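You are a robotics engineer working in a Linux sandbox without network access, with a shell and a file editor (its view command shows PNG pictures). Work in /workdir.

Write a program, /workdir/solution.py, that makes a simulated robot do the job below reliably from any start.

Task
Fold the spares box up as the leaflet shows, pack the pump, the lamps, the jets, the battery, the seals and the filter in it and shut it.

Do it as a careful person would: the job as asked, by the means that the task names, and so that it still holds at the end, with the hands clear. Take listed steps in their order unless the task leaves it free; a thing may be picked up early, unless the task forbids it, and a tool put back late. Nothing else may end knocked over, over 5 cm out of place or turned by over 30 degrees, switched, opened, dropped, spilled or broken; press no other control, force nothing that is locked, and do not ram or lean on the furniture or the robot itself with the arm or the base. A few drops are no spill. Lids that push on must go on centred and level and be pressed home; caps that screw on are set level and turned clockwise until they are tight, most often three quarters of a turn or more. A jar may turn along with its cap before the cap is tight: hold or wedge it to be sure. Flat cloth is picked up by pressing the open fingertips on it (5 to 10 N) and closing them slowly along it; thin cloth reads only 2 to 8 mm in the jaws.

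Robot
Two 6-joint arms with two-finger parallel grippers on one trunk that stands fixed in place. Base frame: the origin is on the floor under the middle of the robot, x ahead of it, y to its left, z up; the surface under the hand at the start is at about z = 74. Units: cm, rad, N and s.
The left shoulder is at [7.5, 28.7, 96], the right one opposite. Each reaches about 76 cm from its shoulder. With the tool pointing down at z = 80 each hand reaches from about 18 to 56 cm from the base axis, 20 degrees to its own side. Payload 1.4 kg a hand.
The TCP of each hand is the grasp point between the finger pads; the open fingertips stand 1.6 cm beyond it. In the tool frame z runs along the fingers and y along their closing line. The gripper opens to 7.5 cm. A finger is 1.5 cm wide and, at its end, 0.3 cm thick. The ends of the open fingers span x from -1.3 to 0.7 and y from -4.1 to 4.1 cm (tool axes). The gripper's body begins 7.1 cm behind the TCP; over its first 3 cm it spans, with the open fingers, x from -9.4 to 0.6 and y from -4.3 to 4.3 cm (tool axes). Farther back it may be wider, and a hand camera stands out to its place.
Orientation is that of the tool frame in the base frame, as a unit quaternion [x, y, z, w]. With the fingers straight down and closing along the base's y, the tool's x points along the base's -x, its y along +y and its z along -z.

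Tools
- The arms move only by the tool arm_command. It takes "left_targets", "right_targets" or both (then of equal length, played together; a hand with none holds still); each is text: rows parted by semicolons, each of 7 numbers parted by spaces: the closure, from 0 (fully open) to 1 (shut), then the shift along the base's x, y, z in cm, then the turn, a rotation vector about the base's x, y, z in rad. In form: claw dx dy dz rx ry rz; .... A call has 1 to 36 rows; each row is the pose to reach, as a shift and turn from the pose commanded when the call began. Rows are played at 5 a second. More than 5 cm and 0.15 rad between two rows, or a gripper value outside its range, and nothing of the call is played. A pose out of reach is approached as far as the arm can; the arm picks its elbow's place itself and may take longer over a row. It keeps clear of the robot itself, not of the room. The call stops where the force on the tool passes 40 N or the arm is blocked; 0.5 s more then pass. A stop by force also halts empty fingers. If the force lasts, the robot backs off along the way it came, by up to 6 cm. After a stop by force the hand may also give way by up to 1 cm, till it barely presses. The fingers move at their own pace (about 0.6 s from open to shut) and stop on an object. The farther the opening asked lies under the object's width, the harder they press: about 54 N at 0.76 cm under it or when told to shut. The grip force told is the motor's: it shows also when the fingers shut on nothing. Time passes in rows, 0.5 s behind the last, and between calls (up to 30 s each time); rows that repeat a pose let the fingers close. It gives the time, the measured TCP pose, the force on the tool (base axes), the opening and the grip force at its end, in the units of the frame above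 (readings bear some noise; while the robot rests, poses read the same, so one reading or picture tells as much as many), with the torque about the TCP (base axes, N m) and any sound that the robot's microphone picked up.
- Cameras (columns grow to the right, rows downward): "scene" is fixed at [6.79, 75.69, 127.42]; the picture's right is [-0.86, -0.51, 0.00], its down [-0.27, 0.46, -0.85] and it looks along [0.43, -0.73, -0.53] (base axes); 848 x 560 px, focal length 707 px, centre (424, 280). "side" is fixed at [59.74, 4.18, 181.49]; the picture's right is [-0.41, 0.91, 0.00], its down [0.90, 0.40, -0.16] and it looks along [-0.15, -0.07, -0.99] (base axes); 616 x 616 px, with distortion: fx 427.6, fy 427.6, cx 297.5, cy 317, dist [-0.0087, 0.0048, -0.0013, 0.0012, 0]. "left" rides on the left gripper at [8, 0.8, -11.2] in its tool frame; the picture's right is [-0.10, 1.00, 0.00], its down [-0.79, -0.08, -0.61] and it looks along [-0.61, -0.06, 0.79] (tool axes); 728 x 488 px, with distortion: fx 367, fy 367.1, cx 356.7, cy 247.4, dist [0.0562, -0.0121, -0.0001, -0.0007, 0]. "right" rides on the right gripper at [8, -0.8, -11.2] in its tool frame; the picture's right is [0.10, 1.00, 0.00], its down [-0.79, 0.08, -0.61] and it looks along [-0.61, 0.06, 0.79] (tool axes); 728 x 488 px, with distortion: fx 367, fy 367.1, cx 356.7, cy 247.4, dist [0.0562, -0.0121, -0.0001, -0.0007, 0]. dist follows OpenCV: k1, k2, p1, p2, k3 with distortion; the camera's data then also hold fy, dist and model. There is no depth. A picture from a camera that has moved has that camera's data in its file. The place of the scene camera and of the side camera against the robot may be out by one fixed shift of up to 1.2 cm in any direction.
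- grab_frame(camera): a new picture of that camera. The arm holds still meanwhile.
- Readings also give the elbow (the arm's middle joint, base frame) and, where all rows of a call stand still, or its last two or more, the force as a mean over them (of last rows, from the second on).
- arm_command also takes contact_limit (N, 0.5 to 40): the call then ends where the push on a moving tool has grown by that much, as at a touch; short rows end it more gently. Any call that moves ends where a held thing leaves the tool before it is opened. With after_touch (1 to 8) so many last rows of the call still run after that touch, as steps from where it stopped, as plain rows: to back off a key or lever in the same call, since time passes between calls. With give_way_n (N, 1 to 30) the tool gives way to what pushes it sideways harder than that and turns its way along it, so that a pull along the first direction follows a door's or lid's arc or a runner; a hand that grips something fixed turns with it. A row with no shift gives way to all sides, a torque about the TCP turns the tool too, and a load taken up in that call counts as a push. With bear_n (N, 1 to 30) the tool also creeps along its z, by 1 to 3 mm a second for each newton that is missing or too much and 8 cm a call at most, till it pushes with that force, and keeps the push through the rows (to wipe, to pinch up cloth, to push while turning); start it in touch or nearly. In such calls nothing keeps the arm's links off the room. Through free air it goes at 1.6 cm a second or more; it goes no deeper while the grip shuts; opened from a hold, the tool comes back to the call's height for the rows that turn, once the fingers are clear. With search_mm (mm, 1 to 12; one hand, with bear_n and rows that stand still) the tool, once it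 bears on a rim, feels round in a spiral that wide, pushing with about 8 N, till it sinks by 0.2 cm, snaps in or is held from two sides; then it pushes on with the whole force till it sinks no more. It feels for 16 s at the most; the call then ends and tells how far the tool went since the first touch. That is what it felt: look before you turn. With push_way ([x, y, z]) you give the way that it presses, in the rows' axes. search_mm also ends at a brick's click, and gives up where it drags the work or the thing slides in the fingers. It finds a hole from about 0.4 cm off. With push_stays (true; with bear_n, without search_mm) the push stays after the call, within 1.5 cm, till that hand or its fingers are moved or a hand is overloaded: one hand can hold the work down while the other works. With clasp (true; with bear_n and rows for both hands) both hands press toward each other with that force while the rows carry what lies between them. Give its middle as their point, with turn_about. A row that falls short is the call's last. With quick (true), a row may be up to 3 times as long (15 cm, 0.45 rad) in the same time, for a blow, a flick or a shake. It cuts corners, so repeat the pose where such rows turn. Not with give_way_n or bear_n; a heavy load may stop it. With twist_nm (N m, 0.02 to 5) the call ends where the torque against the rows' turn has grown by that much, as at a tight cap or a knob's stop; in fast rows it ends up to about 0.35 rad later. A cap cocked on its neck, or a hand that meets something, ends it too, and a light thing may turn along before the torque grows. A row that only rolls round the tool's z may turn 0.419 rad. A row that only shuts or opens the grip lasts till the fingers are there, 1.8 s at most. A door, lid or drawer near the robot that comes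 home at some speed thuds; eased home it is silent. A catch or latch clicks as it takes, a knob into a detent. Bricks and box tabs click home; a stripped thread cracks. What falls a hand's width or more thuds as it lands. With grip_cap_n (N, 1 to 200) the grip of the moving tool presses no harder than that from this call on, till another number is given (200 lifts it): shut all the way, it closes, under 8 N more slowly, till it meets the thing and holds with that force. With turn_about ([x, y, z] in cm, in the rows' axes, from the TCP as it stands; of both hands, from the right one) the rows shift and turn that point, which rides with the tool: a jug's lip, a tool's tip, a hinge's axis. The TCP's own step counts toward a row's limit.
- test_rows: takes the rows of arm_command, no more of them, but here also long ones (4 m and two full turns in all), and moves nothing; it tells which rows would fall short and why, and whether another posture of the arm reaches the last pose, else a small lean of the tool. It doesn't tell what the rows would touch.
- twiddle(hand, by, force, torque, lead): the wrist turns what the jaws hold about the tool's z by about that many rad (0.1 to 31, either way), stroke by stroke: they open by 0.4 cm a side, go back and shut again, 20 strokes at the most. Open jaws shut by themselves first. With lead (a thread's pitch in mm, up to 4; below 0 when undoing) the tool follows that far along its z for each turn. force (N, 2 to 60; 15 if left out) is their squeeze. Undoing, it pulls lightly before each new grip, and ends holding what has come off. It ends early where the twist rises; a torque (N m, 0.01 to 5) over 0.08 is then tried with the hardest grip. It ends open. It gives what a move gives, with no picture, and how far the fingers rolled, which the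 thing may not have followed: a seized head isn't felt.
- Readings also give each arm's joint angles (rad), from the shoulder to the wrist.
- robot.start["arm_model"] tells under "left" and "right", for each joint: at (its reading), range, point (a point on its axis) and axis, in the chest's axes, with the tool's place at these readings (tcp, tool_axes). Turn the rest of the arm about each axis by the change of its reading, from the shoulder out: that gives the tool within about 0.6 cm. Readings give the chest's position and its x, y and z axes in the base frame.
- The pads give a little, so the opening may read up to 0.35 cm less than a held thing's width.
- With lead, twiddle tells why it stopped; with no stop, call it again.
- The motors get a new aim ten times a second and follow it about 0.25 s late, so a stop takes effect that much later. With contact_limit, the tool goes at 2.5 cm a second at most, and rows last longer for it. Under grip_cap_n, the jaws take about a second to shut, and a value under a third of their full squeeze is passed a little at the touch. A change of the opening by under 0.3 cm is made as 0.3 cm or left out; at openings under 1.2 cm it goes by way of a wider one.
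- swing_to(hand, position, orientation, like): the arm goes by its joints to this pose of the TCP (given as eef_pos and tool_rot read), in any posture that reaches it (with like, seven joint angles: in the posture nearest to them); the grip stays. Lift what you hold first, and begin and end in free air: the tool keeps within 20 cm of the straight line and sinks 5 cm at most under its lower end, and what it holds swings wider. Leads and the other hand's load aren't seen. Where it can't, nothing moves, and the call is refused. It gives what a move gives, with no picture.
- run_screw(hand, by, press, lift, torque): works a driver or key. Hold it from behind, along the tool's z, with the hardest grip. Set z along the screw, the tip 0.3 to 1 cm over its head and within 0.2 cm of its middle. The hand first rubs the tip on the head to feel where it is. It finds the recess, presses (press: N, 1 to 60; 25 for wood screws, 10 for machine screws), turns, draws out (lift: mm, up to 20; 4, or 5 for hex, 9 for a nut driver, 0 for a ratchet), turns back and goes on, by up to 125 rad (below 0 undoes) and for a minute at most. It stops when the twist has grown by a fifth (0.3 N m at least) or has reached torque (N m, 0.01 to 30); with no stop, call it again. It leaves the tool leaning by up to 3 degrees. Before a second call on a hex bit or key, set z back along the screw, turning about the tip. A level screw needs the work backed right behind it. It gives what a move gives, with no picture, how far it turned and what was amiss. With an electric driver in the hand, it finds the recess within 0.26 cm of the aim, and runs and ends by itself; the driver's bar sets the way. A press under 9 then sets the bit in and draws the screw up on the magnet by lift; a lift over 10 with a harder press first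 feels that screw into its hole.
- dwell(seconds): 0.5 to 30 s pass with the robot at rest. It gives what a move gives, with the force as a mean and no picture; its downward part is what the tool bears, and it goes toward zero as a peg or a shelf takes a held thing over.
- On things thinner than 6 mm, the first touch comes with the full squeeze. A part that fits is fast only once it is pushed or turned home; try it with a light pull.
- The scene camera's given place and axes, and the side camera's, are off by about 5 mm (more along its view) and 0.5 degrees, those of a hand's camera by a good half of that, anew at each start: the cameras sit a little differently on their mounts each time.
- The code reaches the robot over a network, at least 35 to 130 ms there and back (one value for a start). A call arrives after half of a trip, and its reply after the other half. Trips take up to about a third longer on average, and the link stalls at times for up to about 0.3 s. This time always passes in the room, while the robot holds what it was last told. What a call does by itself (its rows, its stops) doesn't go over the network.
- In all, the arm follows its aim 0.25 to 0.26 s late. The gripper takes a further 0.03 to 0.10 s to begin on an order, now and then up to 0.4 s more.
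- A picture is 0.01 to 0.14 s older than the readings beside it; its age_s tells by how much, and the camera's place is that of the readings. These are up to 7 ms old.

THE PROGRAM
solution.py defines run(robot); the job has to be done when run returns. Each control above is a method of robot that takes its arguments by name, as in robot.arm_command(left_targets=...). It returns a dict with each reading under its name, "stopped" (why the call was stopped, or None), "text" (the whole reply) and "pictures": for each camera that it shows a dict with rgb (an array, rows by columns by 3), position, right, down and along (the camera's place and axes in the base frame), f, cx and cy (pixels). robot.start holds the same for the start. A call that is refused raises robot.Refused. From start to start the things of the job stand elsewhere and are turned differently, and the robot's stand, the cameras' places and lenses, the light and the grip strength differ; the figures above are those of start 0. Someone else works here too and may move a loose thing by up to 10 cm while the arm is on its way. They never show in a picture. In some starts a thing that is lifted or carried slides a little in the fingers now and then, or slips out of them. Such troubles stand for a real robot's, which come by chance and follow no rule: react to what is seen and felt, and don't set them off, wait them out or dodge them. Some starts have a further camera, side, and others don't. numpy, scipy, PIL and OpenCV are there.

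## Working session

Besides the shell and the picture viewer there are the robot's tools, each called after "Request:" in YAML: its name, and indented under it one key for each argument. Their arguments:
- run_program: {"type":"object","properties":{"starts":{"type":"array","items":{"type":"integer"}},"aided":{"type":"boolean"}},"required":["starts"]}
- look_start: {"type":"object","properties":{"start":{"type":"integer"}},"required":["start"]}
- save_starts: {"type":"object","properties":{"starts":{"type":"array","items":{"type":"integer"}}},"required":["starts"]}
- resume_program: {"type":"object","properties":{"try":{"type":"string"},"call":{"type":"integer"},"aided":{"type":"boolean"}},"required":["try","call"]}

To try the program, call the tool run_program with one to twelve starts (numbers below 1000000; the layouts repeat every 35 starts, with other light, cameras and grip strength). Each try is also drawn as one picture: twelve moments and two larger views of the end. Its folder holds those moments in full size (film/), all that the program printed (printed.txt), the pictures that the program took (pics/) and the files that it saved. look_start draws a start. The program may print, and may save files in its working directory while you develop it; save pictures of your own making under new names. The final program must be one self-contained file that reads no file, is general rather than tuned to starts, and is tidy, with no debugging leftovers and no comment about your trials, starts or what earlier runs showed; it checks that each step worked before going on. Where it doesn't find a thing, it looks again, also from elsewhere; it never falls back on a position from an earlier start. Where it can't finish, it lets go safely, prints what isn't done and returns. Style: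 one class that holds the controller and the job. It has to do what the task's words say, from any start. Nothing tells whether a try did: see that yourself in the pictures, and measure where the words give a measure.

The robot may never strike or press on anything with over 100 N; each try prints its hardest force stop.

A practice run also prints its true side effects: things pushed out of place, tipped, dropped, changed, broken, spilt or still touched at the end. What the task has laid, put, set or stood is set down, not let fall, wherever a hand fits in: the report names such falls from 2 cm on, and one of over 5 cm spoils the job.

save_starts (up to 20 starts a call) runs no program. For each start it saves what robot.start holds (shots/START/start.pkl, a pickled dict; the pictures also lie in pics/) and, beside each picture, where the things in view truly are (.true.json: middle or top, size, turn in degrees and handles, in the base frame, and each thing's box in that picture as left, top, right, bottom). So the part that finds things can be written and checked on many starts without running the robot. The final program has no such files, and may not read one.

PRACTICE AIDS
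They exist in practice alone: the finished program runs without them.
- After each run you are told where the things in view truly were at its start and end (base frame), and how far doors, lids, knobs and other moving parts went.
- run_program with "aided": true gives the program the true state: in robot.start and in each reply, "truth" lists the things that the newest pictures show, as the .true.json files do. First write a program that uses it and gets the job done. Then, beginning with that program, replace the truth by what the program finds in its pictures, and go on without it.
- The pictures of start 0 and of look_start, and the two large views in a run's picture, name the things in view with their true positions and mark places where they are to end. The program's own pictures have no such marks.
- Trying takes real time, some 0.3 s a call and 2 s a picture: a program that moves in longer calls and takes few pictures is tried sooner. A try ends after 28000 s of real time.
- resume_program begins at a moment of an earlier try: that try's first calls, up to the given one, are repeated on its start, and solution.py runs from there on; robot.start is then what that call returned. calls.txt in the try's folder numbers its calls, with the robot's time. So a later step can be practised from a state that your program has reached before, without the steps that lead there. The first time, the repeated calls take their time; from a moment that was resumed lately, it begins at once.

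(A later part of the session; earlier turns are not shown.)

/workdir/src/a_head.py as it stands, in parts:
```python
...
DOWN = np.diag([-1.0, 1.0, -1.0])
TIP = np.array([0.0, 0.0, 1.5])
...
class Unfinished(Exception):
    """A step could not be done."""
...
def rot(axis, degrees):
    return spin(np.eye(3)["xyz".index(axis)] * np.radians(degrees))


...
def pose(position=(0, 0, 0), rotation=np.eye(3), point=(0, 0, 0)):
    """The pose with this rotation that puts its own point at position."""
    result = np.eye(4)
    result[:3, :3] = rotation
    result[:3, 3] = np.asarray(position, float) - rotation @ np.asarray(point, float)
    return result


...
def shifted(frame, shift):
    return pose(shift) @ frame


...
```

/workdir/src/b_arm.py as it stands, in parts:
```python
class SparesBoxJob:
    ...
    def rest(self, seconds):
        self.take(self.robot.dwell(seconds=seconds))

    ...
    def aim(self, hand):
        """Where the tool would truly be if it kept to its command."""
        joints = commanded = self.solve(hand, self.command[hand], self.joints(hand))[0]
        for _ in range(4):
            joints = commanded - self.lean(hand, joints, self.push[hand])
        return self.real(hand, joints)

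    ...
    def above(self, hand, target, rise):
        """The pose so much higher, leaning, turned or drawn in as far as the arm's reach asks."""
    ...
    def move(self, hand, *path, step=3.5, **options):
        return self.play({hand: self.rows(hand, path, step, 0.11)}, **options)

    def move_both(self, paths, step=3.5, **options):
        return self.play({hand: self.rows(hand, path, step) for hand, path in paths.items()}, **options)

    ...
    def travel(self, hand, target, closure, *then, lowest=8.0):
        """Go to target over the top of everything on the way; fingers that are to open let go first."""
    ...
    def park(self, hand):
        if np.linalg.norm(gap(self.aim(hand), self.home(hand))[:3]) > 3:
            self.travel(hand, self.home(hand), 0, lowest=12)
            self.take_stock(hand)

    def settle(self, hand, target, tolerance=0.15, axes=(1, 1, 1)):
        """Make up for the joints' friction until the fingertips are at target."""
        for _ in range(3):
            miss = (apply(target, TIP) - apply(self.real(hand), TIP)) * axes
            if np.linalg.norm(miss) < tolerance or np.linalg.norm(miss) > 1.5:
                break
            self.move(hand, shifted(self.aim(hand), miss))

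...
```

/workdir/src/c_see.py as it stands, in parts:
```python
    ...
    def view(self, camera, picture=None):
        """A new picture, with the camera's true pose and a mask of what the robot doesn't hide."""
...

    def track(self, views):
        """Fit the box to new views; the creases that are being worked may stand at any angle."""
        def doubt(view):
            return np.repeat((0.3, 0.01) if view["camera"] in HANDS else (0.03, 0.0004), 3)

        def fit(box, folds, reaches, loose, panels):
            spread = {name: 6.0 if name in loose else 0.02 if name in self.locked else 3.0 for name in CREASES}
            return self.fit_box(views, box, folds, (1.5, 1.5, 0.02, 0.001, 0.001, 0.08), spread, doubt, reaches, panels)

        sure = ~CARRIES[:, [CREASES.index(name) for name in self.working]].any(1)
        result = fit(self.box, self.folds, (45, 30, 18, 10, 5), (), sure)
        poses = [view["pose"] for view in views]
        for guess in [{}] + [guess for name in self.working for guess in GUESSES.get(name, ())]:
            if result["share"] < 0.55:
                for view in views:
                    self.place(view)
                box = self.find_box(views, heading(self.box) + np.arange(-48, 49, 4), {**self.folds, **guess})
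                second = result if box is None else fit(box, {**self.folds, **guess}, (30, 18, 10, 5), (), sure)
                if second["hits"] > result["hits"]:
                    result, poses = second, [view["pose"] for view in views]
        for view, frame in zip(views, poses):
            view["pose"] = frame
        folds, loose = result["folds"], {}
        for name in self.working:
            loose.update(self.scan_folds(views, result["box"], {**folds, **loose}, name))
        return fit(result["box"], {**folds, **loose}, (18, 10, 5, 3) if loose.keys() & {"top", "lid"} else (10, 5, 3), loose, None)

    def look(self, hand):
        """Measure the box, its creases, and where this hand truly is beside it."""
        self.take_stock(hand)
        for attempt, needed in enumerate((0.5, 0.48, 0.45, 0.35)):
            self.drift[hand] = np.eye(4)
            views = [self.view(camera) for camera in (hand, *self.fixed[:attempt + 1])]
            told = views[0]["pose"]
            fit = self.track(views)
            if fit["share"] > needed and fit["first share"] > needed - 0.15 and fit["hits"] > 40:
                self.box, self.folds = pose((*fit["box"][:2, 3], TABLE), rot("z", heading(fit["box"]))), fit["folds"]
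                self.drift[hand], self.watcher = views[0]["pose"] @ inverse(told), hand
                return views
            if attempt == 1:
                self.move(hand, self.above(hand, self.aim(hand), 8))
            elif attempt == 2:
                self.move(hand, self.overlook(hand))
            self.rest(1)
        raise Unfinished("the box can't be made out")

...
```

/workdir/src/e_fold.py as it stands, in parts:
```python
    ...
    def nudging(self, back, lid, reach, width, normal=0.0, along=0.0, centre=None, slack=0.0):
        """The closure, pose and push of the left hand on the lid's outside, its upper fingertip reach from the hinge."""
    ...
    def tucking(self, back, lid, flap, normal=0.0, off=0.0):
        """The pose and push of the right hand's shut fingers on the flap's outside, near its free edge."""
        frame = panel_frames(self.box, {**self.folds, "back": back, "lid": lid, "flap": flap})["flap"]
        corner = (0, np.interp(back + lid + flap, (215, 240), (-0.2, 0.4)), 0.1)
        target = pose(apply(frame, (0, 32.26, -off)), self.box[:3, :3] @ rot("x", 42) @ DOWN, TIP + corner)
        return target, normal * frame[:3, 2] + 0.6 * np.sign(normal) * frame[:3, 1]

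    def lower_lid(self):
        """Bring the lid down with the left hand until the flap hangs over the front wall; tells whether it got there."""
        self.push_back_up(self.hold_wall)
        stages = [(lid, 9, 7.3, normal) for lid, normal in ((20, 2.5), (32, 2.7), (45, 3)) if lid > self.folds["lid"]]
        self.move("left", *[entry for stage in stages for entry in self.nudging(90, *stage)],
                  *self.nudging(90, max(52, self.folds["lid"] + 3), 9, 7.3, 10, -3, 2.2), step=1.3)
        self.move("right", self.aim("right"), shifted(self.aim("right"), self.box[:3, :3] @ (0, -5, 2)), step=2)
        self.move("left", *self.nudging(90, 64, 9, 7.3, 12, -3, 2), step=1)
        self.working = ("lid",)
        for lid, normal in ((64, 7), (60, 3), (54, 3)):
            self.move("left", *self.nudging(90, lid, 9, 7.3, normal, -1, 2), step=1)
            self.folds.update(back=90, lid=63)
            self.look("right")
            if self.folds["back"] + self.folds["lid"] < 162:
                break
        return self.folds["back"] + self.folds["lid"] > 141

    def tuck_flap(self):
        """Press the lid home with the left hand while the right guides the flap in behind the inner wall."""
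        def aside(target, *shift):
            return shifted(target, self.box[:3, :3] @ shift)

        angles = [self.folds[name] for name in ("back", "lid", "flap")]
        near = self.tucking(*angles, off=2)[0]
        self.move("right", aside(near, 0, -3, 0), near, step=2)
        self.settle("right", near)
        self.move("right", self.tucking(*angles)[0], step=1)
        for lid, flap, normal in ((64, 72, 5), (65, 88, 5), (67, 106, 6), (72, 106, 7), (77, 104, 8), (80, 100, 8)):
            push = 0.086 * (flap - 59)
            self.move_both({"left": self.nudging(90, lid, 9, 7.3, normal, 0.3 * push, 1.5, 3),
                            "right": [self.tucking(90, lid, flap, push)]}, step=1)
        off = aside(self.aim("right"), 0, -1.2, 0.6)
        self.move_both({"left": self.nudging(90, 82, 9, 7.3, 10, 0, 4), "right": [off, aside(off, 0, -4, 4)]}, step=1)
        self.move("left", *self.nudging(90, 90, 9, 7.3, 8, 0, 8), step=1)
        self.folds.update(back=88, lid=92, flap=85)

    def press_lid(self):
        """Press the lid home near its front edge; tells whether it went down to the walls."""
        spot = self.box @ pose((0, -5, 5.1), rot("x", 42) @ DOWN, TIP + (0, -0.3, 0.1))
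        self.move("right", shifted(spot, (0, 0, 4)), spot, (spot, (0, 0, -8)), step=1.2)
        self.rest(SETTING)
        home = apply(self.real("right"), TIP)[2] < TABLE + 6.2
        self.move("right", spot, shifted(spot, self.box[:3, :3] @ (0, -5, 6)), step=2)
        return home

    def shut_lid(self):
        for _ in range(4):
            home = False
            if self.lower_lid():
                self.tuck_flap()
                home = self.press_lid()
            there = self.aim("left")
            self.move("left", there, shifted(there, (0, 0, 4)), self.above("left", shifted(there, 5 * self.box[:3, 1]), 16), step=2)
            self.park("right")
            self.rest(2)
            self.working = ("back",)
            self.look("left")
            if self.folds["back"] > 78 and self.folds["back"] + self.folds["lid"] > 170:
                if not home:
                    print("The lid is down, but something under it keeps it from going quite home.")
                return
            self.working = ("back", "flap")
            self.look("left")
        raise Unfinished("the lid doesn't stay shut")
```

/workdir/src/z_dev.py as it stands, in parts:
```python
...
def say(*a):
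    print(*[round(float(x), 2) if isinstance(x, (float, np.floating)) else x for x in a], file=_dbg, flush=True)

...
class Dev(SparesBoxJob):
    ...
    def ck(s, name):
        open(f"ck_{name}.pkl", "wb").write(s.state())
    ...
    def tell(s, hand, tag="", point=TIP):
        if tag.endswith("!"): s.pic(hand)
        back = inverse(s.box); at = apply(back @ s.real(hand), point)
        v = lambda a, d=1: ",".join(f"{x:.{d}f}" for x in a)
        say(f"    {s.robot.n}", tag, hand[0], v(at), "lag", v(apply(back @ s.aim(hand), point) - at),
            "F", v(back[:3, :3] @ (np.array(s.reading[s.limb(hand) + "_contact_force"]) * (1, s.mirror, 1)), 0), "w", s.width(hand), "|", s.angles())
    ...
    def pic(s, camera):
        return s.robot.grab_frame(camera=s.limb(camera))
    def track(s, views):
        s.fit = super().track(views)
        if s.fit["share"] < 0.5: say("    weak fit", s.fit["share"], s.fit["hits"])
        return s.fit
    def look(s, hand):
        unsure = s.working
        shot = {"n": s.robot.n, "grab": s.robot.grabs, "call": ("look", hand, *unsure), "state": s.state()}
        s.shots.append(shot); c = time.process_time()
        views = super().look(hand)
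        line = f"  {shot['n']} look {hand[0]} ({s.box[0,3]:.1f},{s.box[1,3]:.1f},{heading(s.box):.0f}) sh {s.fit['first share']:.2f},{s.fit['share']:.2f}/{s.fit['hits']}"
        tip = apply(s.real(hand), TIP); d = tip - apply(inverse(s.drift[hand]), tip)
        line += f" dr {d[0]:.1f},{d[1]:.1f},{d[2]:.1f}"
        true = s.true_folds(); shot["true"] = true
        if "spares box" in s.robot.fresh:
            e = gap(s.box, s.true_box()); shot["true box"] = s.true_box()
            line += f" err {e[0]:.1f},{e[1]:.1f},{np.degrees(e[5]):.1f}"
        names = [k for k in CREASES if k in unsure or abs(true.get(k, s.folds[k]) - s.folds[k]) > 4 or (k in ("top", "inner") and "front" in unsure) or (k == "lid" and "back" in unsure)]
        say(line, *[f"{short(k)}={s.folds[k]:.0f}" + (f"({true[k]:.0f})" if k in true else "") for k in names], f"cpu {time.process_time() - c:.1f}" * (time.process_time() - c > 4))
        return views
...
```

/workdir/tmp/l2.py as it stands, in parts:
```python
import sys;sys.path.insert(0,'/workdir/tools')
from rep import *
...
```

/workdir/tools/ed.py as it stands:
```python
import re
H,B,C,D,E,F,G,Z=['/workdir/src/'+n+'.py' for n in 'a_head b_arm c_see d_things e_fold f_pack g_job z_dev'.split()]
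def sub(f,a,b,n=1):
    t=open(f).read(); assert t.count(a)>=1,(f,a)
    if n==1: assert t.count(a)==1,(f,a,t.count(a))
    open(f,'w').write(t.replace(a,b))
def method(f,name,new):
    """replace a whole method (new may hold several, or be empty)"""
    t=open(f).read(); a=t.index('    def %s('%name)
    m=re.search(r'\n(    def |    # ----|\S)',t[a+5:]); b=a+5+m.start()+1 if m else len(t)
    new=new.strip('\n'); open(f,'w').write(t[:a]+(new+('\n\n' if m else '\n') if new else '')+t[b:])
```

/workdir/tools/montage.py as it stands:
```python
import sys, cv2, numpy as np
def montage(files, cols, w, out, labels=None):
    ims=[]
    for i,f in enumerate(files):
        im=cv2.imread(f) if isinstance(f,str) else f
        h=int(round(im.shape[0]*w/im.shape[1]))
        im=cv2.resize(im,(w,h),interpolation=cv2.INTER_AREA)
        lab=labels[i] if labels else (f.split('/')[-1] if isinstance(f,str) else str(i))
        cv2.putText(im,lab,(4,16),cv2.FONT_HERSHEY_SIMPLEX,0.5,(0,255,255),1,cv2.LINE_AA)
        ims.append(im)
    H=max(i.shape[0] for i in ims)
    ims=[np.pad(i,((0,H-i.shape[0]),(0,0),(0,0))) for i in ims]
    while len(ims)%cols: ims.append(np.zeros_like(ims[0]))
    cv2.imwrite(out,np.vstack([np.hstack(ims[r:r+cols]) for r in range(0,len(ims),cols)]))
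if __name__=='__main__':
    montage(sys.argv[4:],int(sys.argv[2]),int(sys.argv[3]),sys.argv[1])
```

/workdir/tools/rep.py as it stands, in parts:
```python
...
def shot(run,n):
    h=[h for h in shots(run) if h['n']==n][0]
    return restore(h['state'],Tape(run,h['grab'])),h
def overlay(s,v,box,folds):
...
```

```bash
cd /workdir; python3 - <<'EOF'
import sys;sys.path.insert(0,'/workdir/tools')
from ed import *
sub(C,'def track(self, views):','def track(self, views, held=()):')
sub(C,'0.02 if name in self.locked else 3.0','0.02 if name in (*self.locked, *held) else 3.0')
sub(C,'''    def look(self, hand):
        """Measure the box, its creases, and where this hand truly is beside it."""''','''    def look(self, hand, held=()):
        """Measure the box, its creases other than the held ones, and where this hand truly is beside it."""''')
sub(C,'fit = self.track(views)','fit = self.track(views, held)')
sub(Z,'''    def track(s, views):
        s.fit = super().track(views)''','''    def track(s, views, held=()):
        s.fit = super().track(views, held)''')
sub(Z,'def look(s, hand):','def look(s, hand, held=()):')
sub(Z,'"call": ("look", hand, *unsure),','"call": ("look", hand, *unsure), "held": held,')
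sub(Z,'views = super().look(hand)','views = super().look(hand, held)')
sub(E,'''        self.working = ("lid",)
        for lid, normal in ((64, 7), (60, 3), (54, 3)):
            self.move("left", *self.nudging(90, lid, 9, 7.3, normal, -1, 2), step=1)
            self.folds.update(back=90, lid=63)
            self.look("right")
''','''        for lid, normal in ((64, 7), (60, 3), (54, 3)):
            self.move("left", *self.nudging(90, lid, 9, 7.3, normal, -1, 2), step=1)
            self.look_at_lid(lid=63)
''')
sub(E,'''    def lower_lid(self):''','''    def look_at_lid(self, **expected):
        """Measure these creases from the front while the left hand keeps the back wall upright."""
        self.working = tuple(expected)
        self.folds.update(expected, back=90)
        self.look("right", held=("back",))

    def lower_lid(self):''')
method(E,'tuck_flap','''    def tuck_flap(self):
        """Press the lid down with the left hand while the right guides the flap in behind the inner wall; tells whether it is in."""
        def aside(target, *shift):
            return shifted(target, self.box[:3, :3] @ shift)

        def guide(*stages, more=0):
            for lid, flap, normal in stages:
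                push = 0.086 * (flap - 59)
                self.move_both({"left": self.nudging(90, lid, 9, 7.3, normal, 0.3 * push, 1.5, 3),
                                "right": [self.tucking(90, lid, flap + more, push)]}, step=1)

        angles = [self.folds[name] for name in ("back", "lid", "flap")]
        near = self.tucking(*angles, off=2)[0]
        self.move("right", aside(near, 0, -3, 0), near, step=2)
        self.settle("right", near)
        self.move("right", self.tucking(*angles)[0], step=1)
        guide((64, 72, 5), (65, 88, 5), (66, 104, 5))
        self.look_at_lid(lid=66, flap=100)
        more = np.clip(self.AIM - self.folds["lid"] - self.folds["flap"], -4, 12)
        guide((67, 106, 6), (72, 106, 7), (77, 104, 8), (80, 100, 8), more=more)
        off = aside(self.aim("right"), 0, -1.2, 0.6)
        self.move_both({"left": self.nudging(90, 82, 9, 7.3, 10, 0, 4), "right": [off, aside(off, 0, -4, 2)]}, step=1)
        self.look_at_lid(lid=84, flap=88)
        return self.folds["flap"] > 68

    AIM = 170
''')
sub(E,'''        """Press the lid home near its front edge; tells whether it went down to the walls."""
''','''        """Press the lid home near its front edge; tells whether it went down to the walls."""
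        self.move("right", shifted(self.aim("right"), (0, 0, 2)))
        self.move("left", *self.nudging(90, 90, 9, 7.3, 8, 0, 8), step=1)
        self.folds.update(back=88, lid=92, flap=85)
''')
method(E,'shut_lid','''    def shut_lid(self):
        for _ in range(4):
            if self.folds["flap"] < 40:
                raise Unfinished("the lid's flap has lost its fold")
            tucked = self.lower_lid() and self.tuck_flap()
            home = tucked and self.press_lid()
            there = self.aim("left")
            self.move("left", there, shifted(there, (0, 0, 4)), self.above("left", shifted(there, 5 * self.box[:3, 1]), 16), step=2)
            self.park("right")
            self.rest(2)
            self.working = ("back",)
            self.look("left")
            down = self.folds["back"] > 78 and self.folds["back"] + self.folds["lid"] > 170
            if not (down and tucked):
                self.working = ("back", "flap")
                self.look("left")
            if down and self.folds["flap"] > 68:
                if tucked and not home:
                    print("The lid is down, but something under it keeps it from going quite home.")
                return
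        raise Unfinished("the lid doesn't stay shut")
''')
EOF
cat > exp/z3.py <<'EOF'
class Exp(Dev):
    verbose = ("guide",)
    def exp(s):
        s.look_at_lid(lid=63)
        s.eye = "right"
        ok = s.tuck_flap(); say("tucked", ok)
        say("home", ok and s.press_lid())
        there = s.aim("left")
        s.move("left", there, shifted(there, (0, 0, 4)), s.above("left", shifted(there, 5 * s.box[:3, 1]), 16), step=2)
        s.park("right"); s.rest(2); s.working = ("back",); s.look("left")
        s.working = ("back", "flap"); s.look("left")
        s.rest(10); s.pic("scene"); s.tell("left", "end")
EOF
python3 tools/build.py exp/z3.py 102.14:@686
```

```text
resume runs/102_start14 call 686
2161 lines
```

Request:
resume_program:
  try: "runs/102_start14"
  call: 686
  aided: true

```text
start 14: the program ran to its end; ended at 1206 s after 42 calls; force stops 0; side effects: none; picture: runs/104_start14/film.png
truly, at the start (base frame, cm): spares box middle [45.7, -4.0, 74.1], turned 15.0 degrees; pump middle [52.8, 29.7, 75.0], turned -47.0 degrees; spares box inside top [45.6, -3.8, 74.3], turned 15.0 degrees; lamps middle [68.7, 38.9, 74.8], turned 93.0 degrees; jets middle [70.9, 29.8, 74.9], turned -110.0 degrees; battery middle [53.7, -37.9, 75.0], turned -178.0 degrees; seals middle [34.4, -34.3, 74.8], turned -135.0 degrees; filter middle [43.7, -43.4, 75.0], turned 138.0 degrees; spares box left front ear middle [36.0, -17.6, 74.1], turned to -0.0 degrees (shut 90.0, open 0.0); spares box left side middle [33.2, -7.2, 74.1], turned to 0.0 degrees (shut 90.0, open 0.0); spares box front wall middle [48.4, -14.5, 74.1], turned to -0.0 degrees (shut 90.0, open 0.0); spares box left back ear middle [30.6, 3.2, 74.1], turned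 to 0.0 degrees (shut 90.0, open 0.0); spares box wall top middle [49.1, -17.3, 74.1], turned to -0.0 degrees (shut 90.0, open 0.0); spares box inner wall middle [49.9, -20.2, 74.1], turned to -0.0 degrees (shut 90.0, open 0.0); spares box lid flap middle [37.9, 26.0, 74.1], turned to 0.0 degrees (shut 90.0, open 0.0); spares box back wall middle [42.9, 6.5, 74.1], turned to -0.0 degrees (shut 90.0, open 0.0)
truly, at the end (base frame, cm): spares box middle [38.6, 0.0, 74.1], turned -4.0 degrees; spares box lid middle [38.6, 0.7, 79.1], turned to 94.7 degrees (shut 90.0, open 0.0); spares box back wall middle [39.1, 8.3, 76.8], turned to 87.7 degrees (shut 90.0, open 0.0); spares box left lid wing middle [28.9, 1.1, 77.1], turned to 88.7 degrees (shut 90.0, open 0.0); spares box left side middle [28.4, 0.7, 76.8], turned to 89.7 degrees (shut 90.0, open 0.0); spares box wall top middle [38.0, -7.8, 79.5], turned to 84.2 degrees (shut 90.0, open 0.0); spares box right lid wing middle [48.3, -0.2, 77.1], turned to 88.3 degrees (shut 90.0, open 0.0); spares box right side middle [48.7, -0.7, 76.8], turned to 89.7 degrees (shut 90.0, open 0.0); spares box lid flap middle [38.1, -7.0, 76.6], turned to 85.1 degrees (shut 90.0, open 0.0); spares box inner wall middle [38.1, -7.4, 76.9], turned to 95.0 degrees (shut 90.0, open 0.0); spares box left front ear middle [30.8, -7.3, 76.8], turned to 89.6 degrees (shut 90.0, open 0.0); spares box front wall middle [38.0, -8.1, 76.8], turned to 89.5 degrees (shut 90.0, open 0.0)
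truly, parts that move: spares box left front ear turns from 90 (shut) to 0 (open) degrees: -0 at the start, -0 to 89.6 on the way, 89.6 at the end; spares box left side turns from 90 (shut) to 0 (open) degrees: 0 at the start, 0 to 89.7 on the way, 89.7 at the end; spares box front wall turns from 90 (shut) to 0 (open) degrees: -0 at the start, -0 to 89.5 on the way, 89.5 at the end; spares box left back ear turns from 90 (shut) to 0 (open) degrees: 0 at the start, 0 to 0 on the way, 0 at the end; spares box wall top turns from 90 (shut) to 0 (open) degrees: -0 at the start, -0 to 84.2 on the way, 84.2 at the end; spares box inner wall turns from 90 (shut) to 0 (open) degrees: -0 at the start, -0 to 95 on the way, 95 at the end; spares box lid flap turns from 90 (shut) to 0 (open) degrees: 0 at the start, 0 to 129.3 on the way, 85.1 at the end; spares box back wall turns from 90 (shut) to 0 (open) degrees: -0 at the start, -0 to 90.5 on the way, 87.7 at the end
```

```bash
cd /workdir; cat runs/104_start14/dbg.txt | grep -v " l 0\.\| l -0\.[0-9],[23]" | cut -c1-150
```

```text
  686 look r (39.3,-0.4,-4) sh 0.96,0.82/164 dr -0.0,-0.2,0.0 err 0.7,-0.4,-0.1 top=90(84) inner=90(95) lid=65(63) 
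    694 guide:1694 r 0.1,-8.7,9.7 lag -0.1,0.4,0.1 F -1,-1,0 w 0.21 | lid=64 flap=63 back=90 front=90 W+=88 W-=89 S+=89 S-=90 top=84 inner=95
    696 guide:1694 r 0.1,-8.0,8.7 lag -0.1,0.2,-0.0 F 2,-2,0 w 0.18 | lid=65 flap=78 back=90 front=90 W+=88 W-=89 S+=89 S-=90 top=84 inner=95
    698 guide:1694 r 0.1,-6.9,8.3 lag -0.1,-0.1,-0.2 F -2,-3,0 w 0.18 | lid=70 flap=93 back=88 front=90 W+=88 W-=89 S+=89 S-=90 top=84 inner=95
  698 look r (39.3,-0.4,-4) sh 1.00,0.82/155 dr 0.1,-0.5,-0.3 err 0.7,-0.4,-0.1 top=90(84) inner=90(95) lid=69(70) flap=76(93) 
    703 guide:1694 r 0.2,-5.5,8.0 lag -0.2,-0.7,-0.3 F 0,-4,1 w 0.18 | lid=71 flap=123 back=87 front=90 W+=88 W-=89 S+=89 S-=90 top=84 inner=95
    705 guide:1694 r 0.2,-5.4,7.3 lag -0.2,-1.0,-0.8 F -0,-4,2 w 0.18 | lid=75 flap=126 back=86 front=90 W+=88 W-=89 S+=89 S-=90 top=84 inner=95
    707 guide:1694 r 0.2,-5.4,5.9 lag -0.2,-1.0,-0.6 F -1,-4,1 w 0.18 | lid=80 flap=129 back=86 front=90 W+=88 W-=89 S+=89 S-=90 top=84 inner=95
    709 guide:1694 r 0.2,-5.7,5.0 lag -0.2,-1.0,-0.5 F 1,-3,-0 w 0.18 | lid=83 flap=126 back=87 front=90 W+=88 W-=89 S+=89 S-=90 top=84 inner=95
  710 look r (39.2,-0.4,-4) sh 0.90,0.82/183 dr 0.1,-0.3,-0.1 err 0.6,-0.4,-0.3 top=90(84) inner=90(95) lid=82(85) flap=89(92) 
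tucked True
home True
  722 look l (39.2,-0.4,-4) sh 0.86,0.86/293 dr -0.1,-0.2,-0.0 err 0.6,-0.4,-0.1 top=90(84) inner=90(95) back=86(88) lid=93(95) 
  724 look l (39.2,-0.4,-4) sh 0.88,0.84/321 dr -0.1,-0.2,-0.0 err 0.6,-0.4,-0.2 top=90(84) inner=90(95) back=86(88) lid=93(95) flap=43(85) 
    728 end l -2.9,9.5,21.6 lag -0.1,0.1,0.3 F 1,0,0 w 7.29 | lid=95 flap=85 back=88 front=90 W+=88 W-=89 S+=90 S-=90 top=84 inner=95 F-=90
```

```bash
cd /workdir; python3 - <<'EOF'
import sys;sys.path.insert(0,'/workdir/tools')
from ed import *
method(E,'tuck_flap','''    def tuck_flap(self):
        """Press the lid down with the left hand while the right guides the flap in behind the inner wall; tells whether it is in."""
        def aside(target, *shift):
            return shifted(target, self.box[:3, :3] @ shift)

        angles = [self.folds[name] for name in ("back", "lid", "flap")]
        near = self.tucking(*angles, off=2)[0]
        self.move("right", aside(near, 0, -3, 0), near, step=2)
        self.settle("right", near)
        self.move("right", self.tucking(*angles)[0], step=1)
        for lid, flap, normal in ((64, 74, 5), (64, 94, 5), (66, 114, 5), (72, 114, 7), (77, 110, 8), (80, 104, 8)):
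            push = 0.086 * (flap - 59)
            self.move_both({"left": self.nudging(90, lid, 9, 7.3, normal, 0.3 * push, 1.5, 3),
                            "right": [self.tucking(90, lid, flap, push)]}, step=1)
        off = aside(self.aim("right"), 0, -1.2, 0.6)
        self.move_both({"left": self.nudging(90, 82, 9, 7.3, 10, 0, 4), "right": [off, aside(off, 0, -4, 2)]}, step=1)
        self.look_at_lid(lid=84, flap=88)
        return self.folds["flap"] > 68
''')
s=open(E).read().replace("    AIM = 170\n\n","").replace("\n    AIM = 170\n","");open(E,'w').write(s)
EOF
grep -n "AIM" src/*.py; cat > exp/z3.py <<'EOF'
class Exp(Dev):
    verbose = ("tuck_flap",)
    short = 0
    def tucking(s, back, lid, flap, normal=0.0, off=0.0):
        flap = min(flap, 84) if s.short else flap
        return super().tucking(back, lid, flap, min(normal, 0.086 * max(0, flap - 59)), off)
    def lower_lid(s):
        s.tries += 1
        s.short = s.tries == 1
        if s.tries == 1:
            s.look_at_lid(lid=63); return True
        return super().lower_lid()
    tries = 0
    def exp(s):
        s.eye = "right"
        s.shut_lid()
        s.rest(10); s.pic("scene"); s.tell("left", "end")
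EOF
python3 tools/build.py exp/z3.py 102.14:@686
```

```text
resume runs/102_start14 call 686
2158 lines
```

Request:
resume_program:
  try: "runs/102_start14"
  call: 686
  aided: true

```text
start 14: the program ran to its end; ended at 1303 s after 119 calls; force stops 0; side effects: none; picture: runs/105_start14/film.png
truly, at the start (base frame, cm): spares box middle [45.7, -4.0, 74.1], turned 15.0 degrees; pump middle [52.8, 29.7, 75.0], turned -47.0 degrees; spares box inside top [45.6, -3.8, 74.3], turned 15.0 degrees; lamps middle [68.7, 38.9, 74.8], turned 93.0 degrees; jets middle [70.9, 29.8, 74.9], turned -110.0 degrees; battery middle [53.7, -37.9, 75.0], turned -178.0 degrees; seals middle [34.4, -34.3, 74.8], turned -135.0 degrees; filter middle [43.7, -43.4, 75.0], turned 138.0 degrees; spares box left front ear middle [36.0, -17.6, 74.1], turned to -0.0 degrees (shut 90.0, open 0.0); spares box left side middle [33.2, -7.2, 74.1], turned to 0.0 degrees (shut 90.0, open 0.0); spares box front wall middle [48.4, -14.5, 74.1], turned to -0.0 degrees (shut 90.0, open 0.0); spares box left back ear middle [30.6, 3.2, 74.1], turned to 0.0 degrees (shut 90.0, open 0.0); spares box wall top middle [49.1, -17.3, 74.1], turned to -0.0 degrees (shut 90.0, open 0.0); spares box inner wall middle [49.9, -20.2, 74.1], turned to -0.0 degrees (shut 90.0, open 0.0); spares box lid flap middle [37.9, 26.0, 74.1], turned to 0.0 degrees (shut 90.0, open 0.0); spares box back wall middle [42.9, 6.5, 74.1], turned to -0.0 degrees (shut 90.0, open 0.0)
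truly, at the end (base frame, cm): spares box middle [38.8, 0.7, 74.1], turned -5.0 degrees; spares box lid middle [38.8, 1.4, 79.9], turned to 89.5 degrees (shut 90.0, open 0.0); spares box back wall middle [39.5, 8.9, 76.8], turned to 87.4 degrees (shut 90.0, open 0.0); spares box left lid wing middle [29.1, 1.9, 77.8], turned to 88.6 degrees (shut 90.0, open 0.0); spares box right lid wing middle [48.5, 0.0, 77.8], turned to 88.5 degrees (shut 90.0, open 0.0); spares box wall top middle [38.1, -7.2, 79.5], turned to 84.9 degrees (shut 90.0, open 0.0); spares box left side middle [28.7, 1.6, 76.8], turned to 91.4 degrees (shut 90.0, open 0.0); spares box right side middle [48.8, -0.3, 76.8], turned to 91.4 degrees (shut 90.0, open 0.0); spares box lid flap middle [37.9, -8.3, 79.7], turned to 17.3 degrees (shut 90.0, open 0.0); spares box front wall middle [38.0, -7.5, 76.8], turned to 89.5 degrees (shut 90.0, open 0.0)
truly, parts that move: spares box left front ear turns from 90 (shut) to 0 (open) degrees: -0 at the start, -0 to 89.6 on the way, 89.6 at the end; spares box left side turns from 90 (shut) to 0 (open) degrees: 0 at the start, 0 to 91.4 on the way, 91.4 at the end; spares box front wall turns from 90 (shut) to 0 (open) degrees: -0 at the start, -0 to 90.5 on the way, 89.5 at the end; spares box left back ear turns from 90 (shut) to 0 (open) degrees: 0 at the start, 0 to 89.5 on the way, 89.5 at the end; spares box wall top turns from 90 (shut) to 0 (open) degrees: -0 at the start, -0 to 84.9 on the way, 84.9 at the end; spares box inner wall turns from 90 (shut) to 0 (open) degrees: -0 at the start, -0 to 95.9 on the way, 94.3 at the end; spares box lid flap turns from 90 (shut) to 0 (open) degrees: 0 at the start, -0.3 to 78 on the way, 17.3 at the end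; spares box back wall turns from 90 (shut) to 0 (open) degrees: -0 at the start, -0 to 90.5 on the way, 87.4 at the end
```

```bash
cd /workdir; cat runs/105_start14/dbg.txt | grep -v " l 0\.\| l -0\.[0-9],[23]" | cut -c1-120
```

```text
  686 look r (39.3,-0.4,-4) sh 0.96,0.82/164 dr -0.0,-0.2,0.0 err 0.7,-0.4,-0.1 top=90(84) inner=90(95) lid=65(63) 
    690 tuck_flap:1693 r -0.2,-9.9,11.8 lag 0.2,0.1,0.1 F -0,-1,0 w 0.18 | lid=63 flap=59 back=90 front=90 W+=88 W-=89 S
    693 tuck_flap:1695 r 0.2,-8.8,10.7 lag -0.2,0.1,-0.4 F -1,0,0 w 0.18 | lid=63 flap=59 back=90 front=90 W+=88 W-=89 S
    695 tuck_flap:1698 r 0.1,-8.6,9.6 lag -0.1,0.4,0.1 F 1,-1,0 w 0.21 | lid=65 flap=64 back=90 front=90 W+=88 W-=89 S+=
    697 tuck_flap:1698 r 0.1,-8.2,9.1 lag -0.1,0.3,0.0 F 1,-2,-0 w 0.18 | lid=65 flap=73 back=90 front=90 W+=88 W-=89 S+
    699 tuck_flap:1698 r 0.1,-8.2,8.6 lag -0.1,0.1,-0.1 F 1,-2,1 w 0.18 | lid=66 flap=75 back=90 front=90 W+=88 W-=89 S+
    701 tuck_flap:1698 r 0.1,-8.3,6.8 lag -0.1,0.0,0.0 F 0,-2,1 w 0.18 | lid=72 flap=78 back=90 front=90 W+=88 W-=89 S+=
    703 tuck_flap:1698 r 0.1,-8.5,5.6 lag -0.1,0.0,-0.1 F 0,-1,1 w 0.18 | lid=76 flap=77 back=90 front=90 W+=88 W-=89 S+
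    705 tuck_flap:1698 r 0.1,-8.4,5.4 lag -0.1,0.0,-0.8 F -1,-3,4 w 0.18 | lid=77 flap=77 back=90 front=90 W+=88 W-=89 S
    707 tuck_flap:1701 r -0.2,-13.7,6.8 lag 0.2,0.1,0.4 F -0,1,-1 w 0.18 | lid=83 flap=58 back=90 front=90 W+=88 W-=89 S
  707 look r (39.3,-0.5,-4) sh 0.86,0.82/193 dr 0.0,-0.3,0.1 err 0.7,-0.5,-0.1 inner=90(95) lid=84(83) flap=65(58) 
  712 look l (39.2,-0.6,-4) sh 0.77,0.81/262 dr -0.0,-0.3,0.1 err 0.6,-0.6,0.0 top=90(84) inner=90(95) back=50(51) lid=4
  714 look l (39.2,-0.6,-4) sh 0.77,0.82/266 dr -0.1,-0.3,0.0 err 0.6,-0.6,0.0 top=90(84) inner=90(95) back=50(51) lid=4
 716 t=1171 lower_lid
 716 t=1171 push_back_up
  718 look r (39.2,-0.5,-4) sh 0.90,0.86/219 dr 0.1,-0.5,0.3 err 0.6,-0.5,-0.0 top=90(84) inner=90(95) back=49 lid=50(48
  724 look l (39.2,-0.7,-4) sh 0.96,0.86/198 dr 0.1,-0.2,0.1 err 0.6,-0.7,-0.1 top=90(84) inner=90(95) back=49 lid=50(48
  733 look r (39.5,-3.8,-7) sh 0.68,0.70/141 dr 0.0,-0.3,0.6 err 0.7,-0.2,-0.5 top=90(84) inner=90(95) back=90(72) lid=3
  738 look l (39.5,-4.2,-7) sh 0.96,0.89/238 dr -0.0,-0.4,-0.1 err 0.7,-0.6,0.3 back=49(51) lid=49(47) 
  741 look l (39.4,-4.2,-7) sh 0.96,0.89/237 dr 0.0,-0.4,-0.1 err 0.6,-0.6,0.3 back=50(51) lid=49(47) flap=57(58) 
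 744 t=1214 lower_lid
 744 t=1214 push_back_up
 744 t=1214 carry
  746 look r (39.5,-4.1,-7) sh 0.86,0.84/193 dr 0.2,-0.4,-0.1 err 0.7,-0.5,0.3 top=90(84) inner=90(95) back=49 lid=50(47
  753 look r (38.9,-0.2,-5) sh 0.96,0.86/208 dr 0.3,-0.6,-0.1 err 0.6,-0.5,-0.1 top=90(84) inner=90(95) back=49 lid=49(4
  756 look r (38.9,-0.3,-5) sh 0.74,0.81/211 dr -0.1,-0.5,0.4 err 0.6,-0.6,-0.1 top=90(84) inner=90(95) back=49 lid=49(4
  762 look l (38.9,-0.3,-5) sh 0.97,0.85/193 dr 0.1,-0.2,0.0 err 0.6,-0.6,-0.0 top=90(84) inner=90(95) back=49 lid=48(47
  771 look r (39.3,-0.3,-6) sh 0.90,0.82/172 dr 0.2,-0.3,0.3 err 0.7,-0.4,-0.0 top=90(85) inner=90(94) back=90(85) lid=5
    775 tuck_flap:1693 r -0.0,-8.1,15.8 lag 0.0,0.1,-0.1 F -0,-2,0 w 0.27 | lid=80 flap=57 back=86 front=90 W+=90 W-=90 
    777 tuck_flap:1695 r 0.1,-7.6,14.0 lag -0.1,0.1,-0.3 F -2,0,-0 w 0.27 | lid=81 flap=57 back=86 front=90 W+=90 W-=90 
    779 tuck_flap:1698 r -0.1,-8.2,9.7 lag 0.1,-0.0,-0.0 F -1,0,0 w 0.27 | lid=81 flap=57 back=86 front=90 W+=90 W-=90 S
    781 tuck_flap:1698 r 0.0,-7.2,8.9 lag -0.0,-0.3,-0.1 F -1,1,2 w 0.27 | lid=81 flap=57 back=87 front=90 W+=90 W-=90 S
    783 tuck_flap:1698 r -0.0,-6.3,8.4 lag 0.0,-0.0,-0.4 F -0,-5,2 w 0.24 | lid=82 flap=57 back=87 front=90 W+=90 W-=90 
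    785 tuck_flap:1698 r 0.1,-6.2,7.4 lag -0.1,-0.4,-0.9 F 0,-5,2 w 0.27 | lid=86 flap=53 back=87 front=90 W+=89 W-=89 S
    787 tuck_flap:1698 r 0.2,-6.3,6.9 lag -0.2,-0.6,-1.7 F -2,-5,5 w 0.27 | lid=88 flap=39 back=87 front=90 W+=89 W-=89 
    789 tuck_flap:1698 r 0.2,-6.3,6.7 lag -0.2,-0.8,-2.3 F -1,-7,8 w 0.24 | lid=89 flap=35 back=87 front=90 W+=89 W-=89 
    791 tuck_flap:1701 r -0.0,-12.3,6.9 lag 0.0,-0.1,0.2 F -0,-0,0 w 0.27 | lid=89 flap=34 back=88 front=90 W+=89 W-=89 
  791 look r (39.5,0.1,-5) sh 0.84,0.83/199 dr -0.0,-0.4,0.1 err 0.7,-0.5,-0.4 inner=90(94) lid=87(89) flap=72(34) W+=83
  801 look l (39.5,-1.3,-4) sh 0.60,0.65/218 dr 0.3,0.4,-0.2 err 0.7,-2.0,0.6 top=90(85) back=86(87) lid=92(90) flap=85(
```

```bash
cd /workdir; grep -A0 "^  733\|^  771\|^  791\|^  801\|^  707 look" runs/105_start14/dbg.txt | cut -c1-200; cat > tools/ov.py <<'EOF'
"""ov.py RUN:CALL ... : replay looks, overlay hand + scene views -> tmp/m.png"""
import sys;sys.path.insert(0,'/workdir/tools')
from rep import *
from montage import montage
ims=[];lab=[]
for a in sys.argv[1:]:
    run,n=a.split(':');s,h=shot(run,int(n));kind,hand,*unsure=h['call']
    s.drift[hand]=np.eye(4)
    views=[s.view(c) for c in (hand,'scene')];s.working=tuple(unsure);f=s.track(views,h.get('held',()))
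    print(a,unsure,round(f['first share'],2),round(f['share'],2),f['hits'],{k:(round(v),h.get('true',{}).get(k)) for k,v in f['folds'].items() if k in unsure or k in('back','lid','flap')})
    ims+=[overlay(s,views[0],f['box'],f['folds']),overlay(s,views[1],f['box'],f['folds'])[150:480,250:745]];lab+=[a,'']
montage(ims,4 if len(ims)>4 else 2,480 if len(ims)>4 else 728,'/workdir/tmp/m.png',lab)
EOF
python3 tools/ov.py 105.14:707 105.14:733 105.14:771 105.14:791 104.14:710 104.14:698
```

```text
  707 look r (39.3,-0.5,-4) sh 0.86,0.82/193 dr 0.0,-0.3,0.1 err 0.7,-0.5,-0.1 inner=90(95) lid=84(83) flap=65(58) 
--
  733 look r (39.5,-3.8,-7) sh 0.68,0.70/141 dr 0.0,-0.3,0.6 err 0.7,-0.2,-0.5 top=90(84) inner=90(95) back=90(72) lid=32(56) 
--
  771 look r (39.3,-0.3,-6) sh 0.90,0.82/172 dr 0.2,-0.3,0.3 err 0.7,-0.4,-0.0 top=90(85) inner=90(94) back=90(85) lid=54(59) W+=83(90) 
--
  791 look r (39.5,0.1,-5) sh 0.84,0.83/199 dr -0.0,-0.4,0.1 err 0.7,-0.5,-0.4 inner=90(94) lid=87(89) flap=72(34) W+=83(89) 
  801 look l (39.5,-1.3,-4) sh 0.60,0.65/218 dr 0.3,0.4,-0.2 err 0.7,-2.0,0.6 top=90(85) back=86(87) lid=92(90) flap=85(17) W+=83(88) 
105.14:707 ['lid', 'flap'] 0.86 0.82 193 {'back': (90, 90.5), 'lid': (84, 82.8), 'flap': (65, 57.7)}
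105.14:733 ['lid'] 0.68 0.7 141 {'back': (90, 71.7), 'lid': (32, 56.0), 'flap': (55, 57.6)}
105.14:771 ['lid'] 0.9 0.82 172 {'back': (90, 84.8), 'lid': (54, 58.9), 'flap': (55, 57.5)}
105.14:791 ['lid', 'flap'] 0.84 0.83 199 {'back': (90, 87.6), 'lid': (87, 88.6), 'flap': (72, 33.7)}
104.14:710 ['lid', 'flap'] 0.9 0.82 183 {'back': (90, 86.9), 'lid': (82, 84.6), 'flap': (89, 92.2)}
104.14:698 ['lid', 'flap'] 1.0 0.82 155 {'back': (90, 88.5), 'lid': (69, 69.5), 'flap': (76, 93.1)}
```

View /workdir/tmp/m.png

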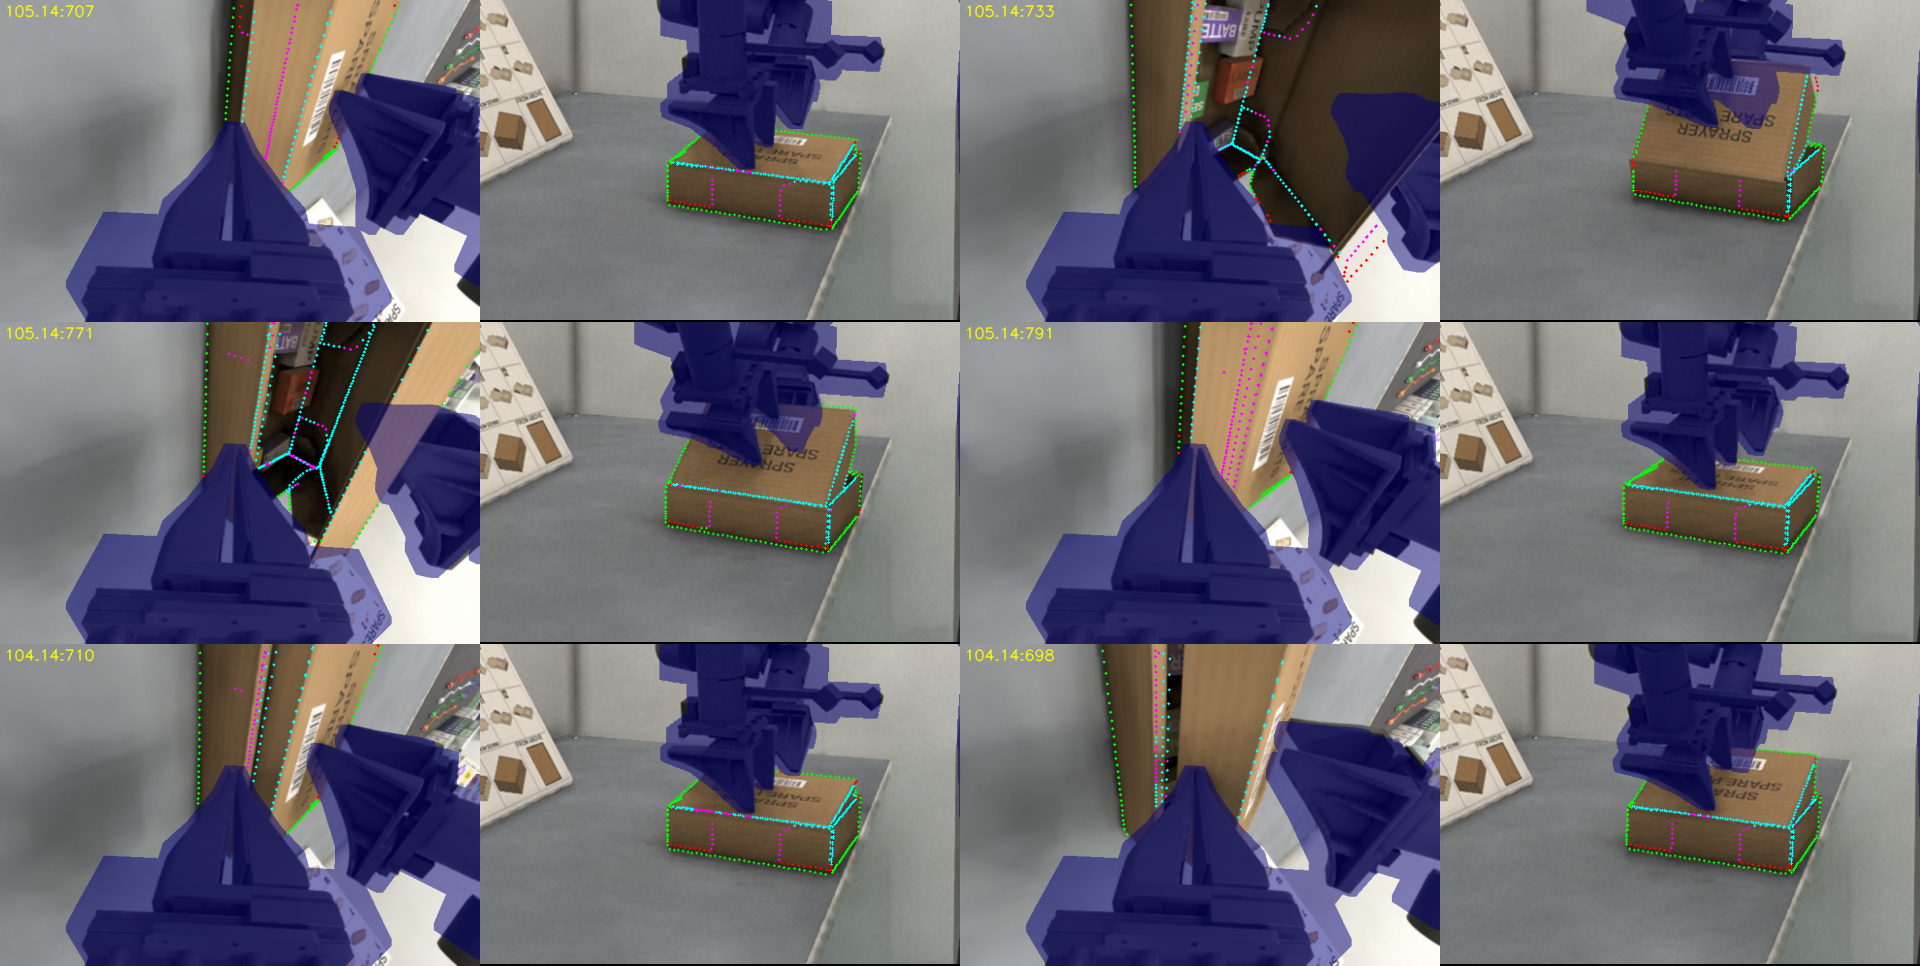

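```bash
cd /workdir; python3 - <<'EOF'
import sys;sys.path.insert(0,'/workdir/tools')
from ed import *
sub(E,'''    def look_at_lid(self, **expected):
        """Measure these creases from the front while the left hand keeps the back wall upright."""
        self.working = tuple(expected)
        self.folds.update(expected, back=90)
        self.look("right", held=("back",))
''','''    def look_at_lid(self, **expected):
        """Measure these creases with the right hand's camera while the back wall is upright."""
        self.working = tuple(expected)
        self.folds.update(expected, back=90)
        self.look("right", held=("back",))

    def flap_is_in(self, lid):
        """Seen from above, a flap that has missed the box stands out beyond the front wall."""
        self.travel("right", self.box @ pose((0, -12, 11), rot("x", 8) @ DOWN, TIP), self.closure["right"])
        self.look_at_lid(lid=lid, flap=88)
        return self.folds["flap"] > 72
''')
sub(E,'''        self.look_at_lid(lid=84, flap=88)
        return self.folds["flap"] > 68
''','''        return self.flap_is_in(84)
''')
sub(E,'''        self.move("right", shifted(self.aim("right"), (0, 0, 2)))
''','')
method(E,'shut_lid','''    def shut_lid(self):
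        for _ in range(4):
            if self.folds["flap"] < 40:
                raise Unfinished("the lid's flap has lost its fold")
            home = self.lower_lid() and self.tuck_flap() and self.press_lid()
            self.park("right")
            there = self.aim("left")
            self.move("left", there, shifted(there, (0, 0, 4)), self.above("left", shifted(there, 5 * self.box[:3, 1]), 16), step=2)
            self.rest(3)
            self.working = ("back",)
            self.look("left")
            if self.folds["back"] > 78 and self.folds["back"] + self.folds["lid"] > 170:
                self.park("left")
                if self.flap_is_in(92):
                    if not home:
                        print("The lid is down and its flap is in, but it wasn't felt to go quite home.")
                    return
            else:
                self.working = ("back", "flap")
                self.look("left")
        raise Unfinished("the lid doesn't stay shut")
''')
EOF
sed -n 127,180p src/e_fold.py; cat > exp/z3.py <<'EOF'
class Exp(Dev):
    verbose = ("push_back_up", "lower_lid")
    short = 0
    def tucking(s, back, lid, flap, normal=0.0, off=0.0):
        flap = min(flap, 84) if s.short else flap
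        return super().tucking(back, lid, flap, min(normal, 0.086 * max(0, flap - 59)), off)
    def lower_lid(s):
        s.tries += 1
        s.short = s.tries == 1
        if s.tries == 1:
            s.look_at_lid(lid=63); return True
        s.ck("retry")
        super().lower_lid(); 1/0
    def move(s, hand, *path, **k):
        if s.tries == 2 and hand == "left" and len(path) > 4:
            path = list(path)
            while len(path) > 2:
                n = 2 if np.isscalar(path[0]) else 1
                super().move(hand, *path[:n], **k); del path[:n]
                s.pic("scene"); s.tell("left", "part"); s.tell("right", "part")
        return super().move(hand, *path, **k)
    tries = 0
    def exp(s):
        s.eye = "scene"
        s.shut_lid()
EOF
python3 tools/build.py exp/z3.py 102.14:@686
```

```text
    def prepare(self, hand, work, plan, hold=None):
        """Have the box at its station, held if need be, and a hand over the first pose of a plan made on a fresh look."""
        for attempt in range(6):
            if work:
                self.bring(work)
            if hold:
                hold()
            else:
                self.park(OTHER[hand])
            result = plan()
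            over = self.above(hand, result[0], 7)
            if self.watcher == hand and np.linalg.norm(gap(self.aim(hand), over) * np.repeat((1, 10 * (attempt < 2)), 3)) < 6.5:
                return result
            self.travel(hand, over, min(self.closure[hand], 0.3))
            self.look(hand)
        raise Unfinished("the box doesn't stay in its place")

    def pin(self, hand, spot, force):
        """Pin the box to the table with shut fingers; spot is their pose and force their push, in the box frame."""
        for _ in range(4):
            miss = abs(apply(inverse(self.box) @ self.real(hand), TIP) - apply(spot, TIP))
            if (miss < (2, 1.2, 0.8)).all() and self.push[hand].any():
                return
            if (miss > (2, 0.5, 0.6)).any():
                self.park(OTHER[hand])
                self.travel(hand, self.above(hand, self.box @ spot, 4), 0.97)
                self.look(hand)
                self.travel(hand, self.above(hand, self.box @ spot, 1.2), 0.97)
                self.settle(hand, self.above(hand, self.box @ spot, 1.2))
            self.move(hand, self.box @ shifted(spot, (0, 0, -0.3)), (self.box @ spot, self.box[:3, :3] @ force), step=1.2)
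        raise Unfinished("the box can't be held")

    def hold_flat(self, x, y, force):
        """Hold the blank down with the left hand at a place that lies on the table."""
        place = (max(x, self.table[0] + 4 - self.box[0, 3]), y, CARD)
        turn = self.bearing("left", apply(self.box, place)) - heading(self.box)
        self.pin("left", pose(place, rot("z", turn) @ rot("y", -25) @ DOWN, TIP + (0.6, 0, 0.1)), (0, 0, -force))

    def hold_wall(self, force=14):
        """Hold the box down by its front wall with the right hand, which leans out of the way."""
        self.pin("right", pose((0, -7.7, 5.62), rot("x", 45) @ DOWN, TIP + (0, -0.3, 0.1)), (0, 2, -force))

    def grip_wall(self):
        """Pinch the front wall with the right hand and press it down, so that the box can neither slide nor tip."""
        for _ in range(3):
            if self.closure["right"] == 1 and self.width("right") > 0.5 and self.push["right"].any():
                return
            grip, = self.prepare("right", None, lambda: (self.wall_grip(["front"], 0, [np.eye(4)]),))
            if self.pinch("right", grip):
                self.move("right", (self.real("right"), (0, 0, -12)), step=1.5)
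        raise Unfinished("the box can't be held")

    # ---------------------------------------------------------------- the sides, the wings and the ears

resume runs/102_start14 call 686
2170 lines
```

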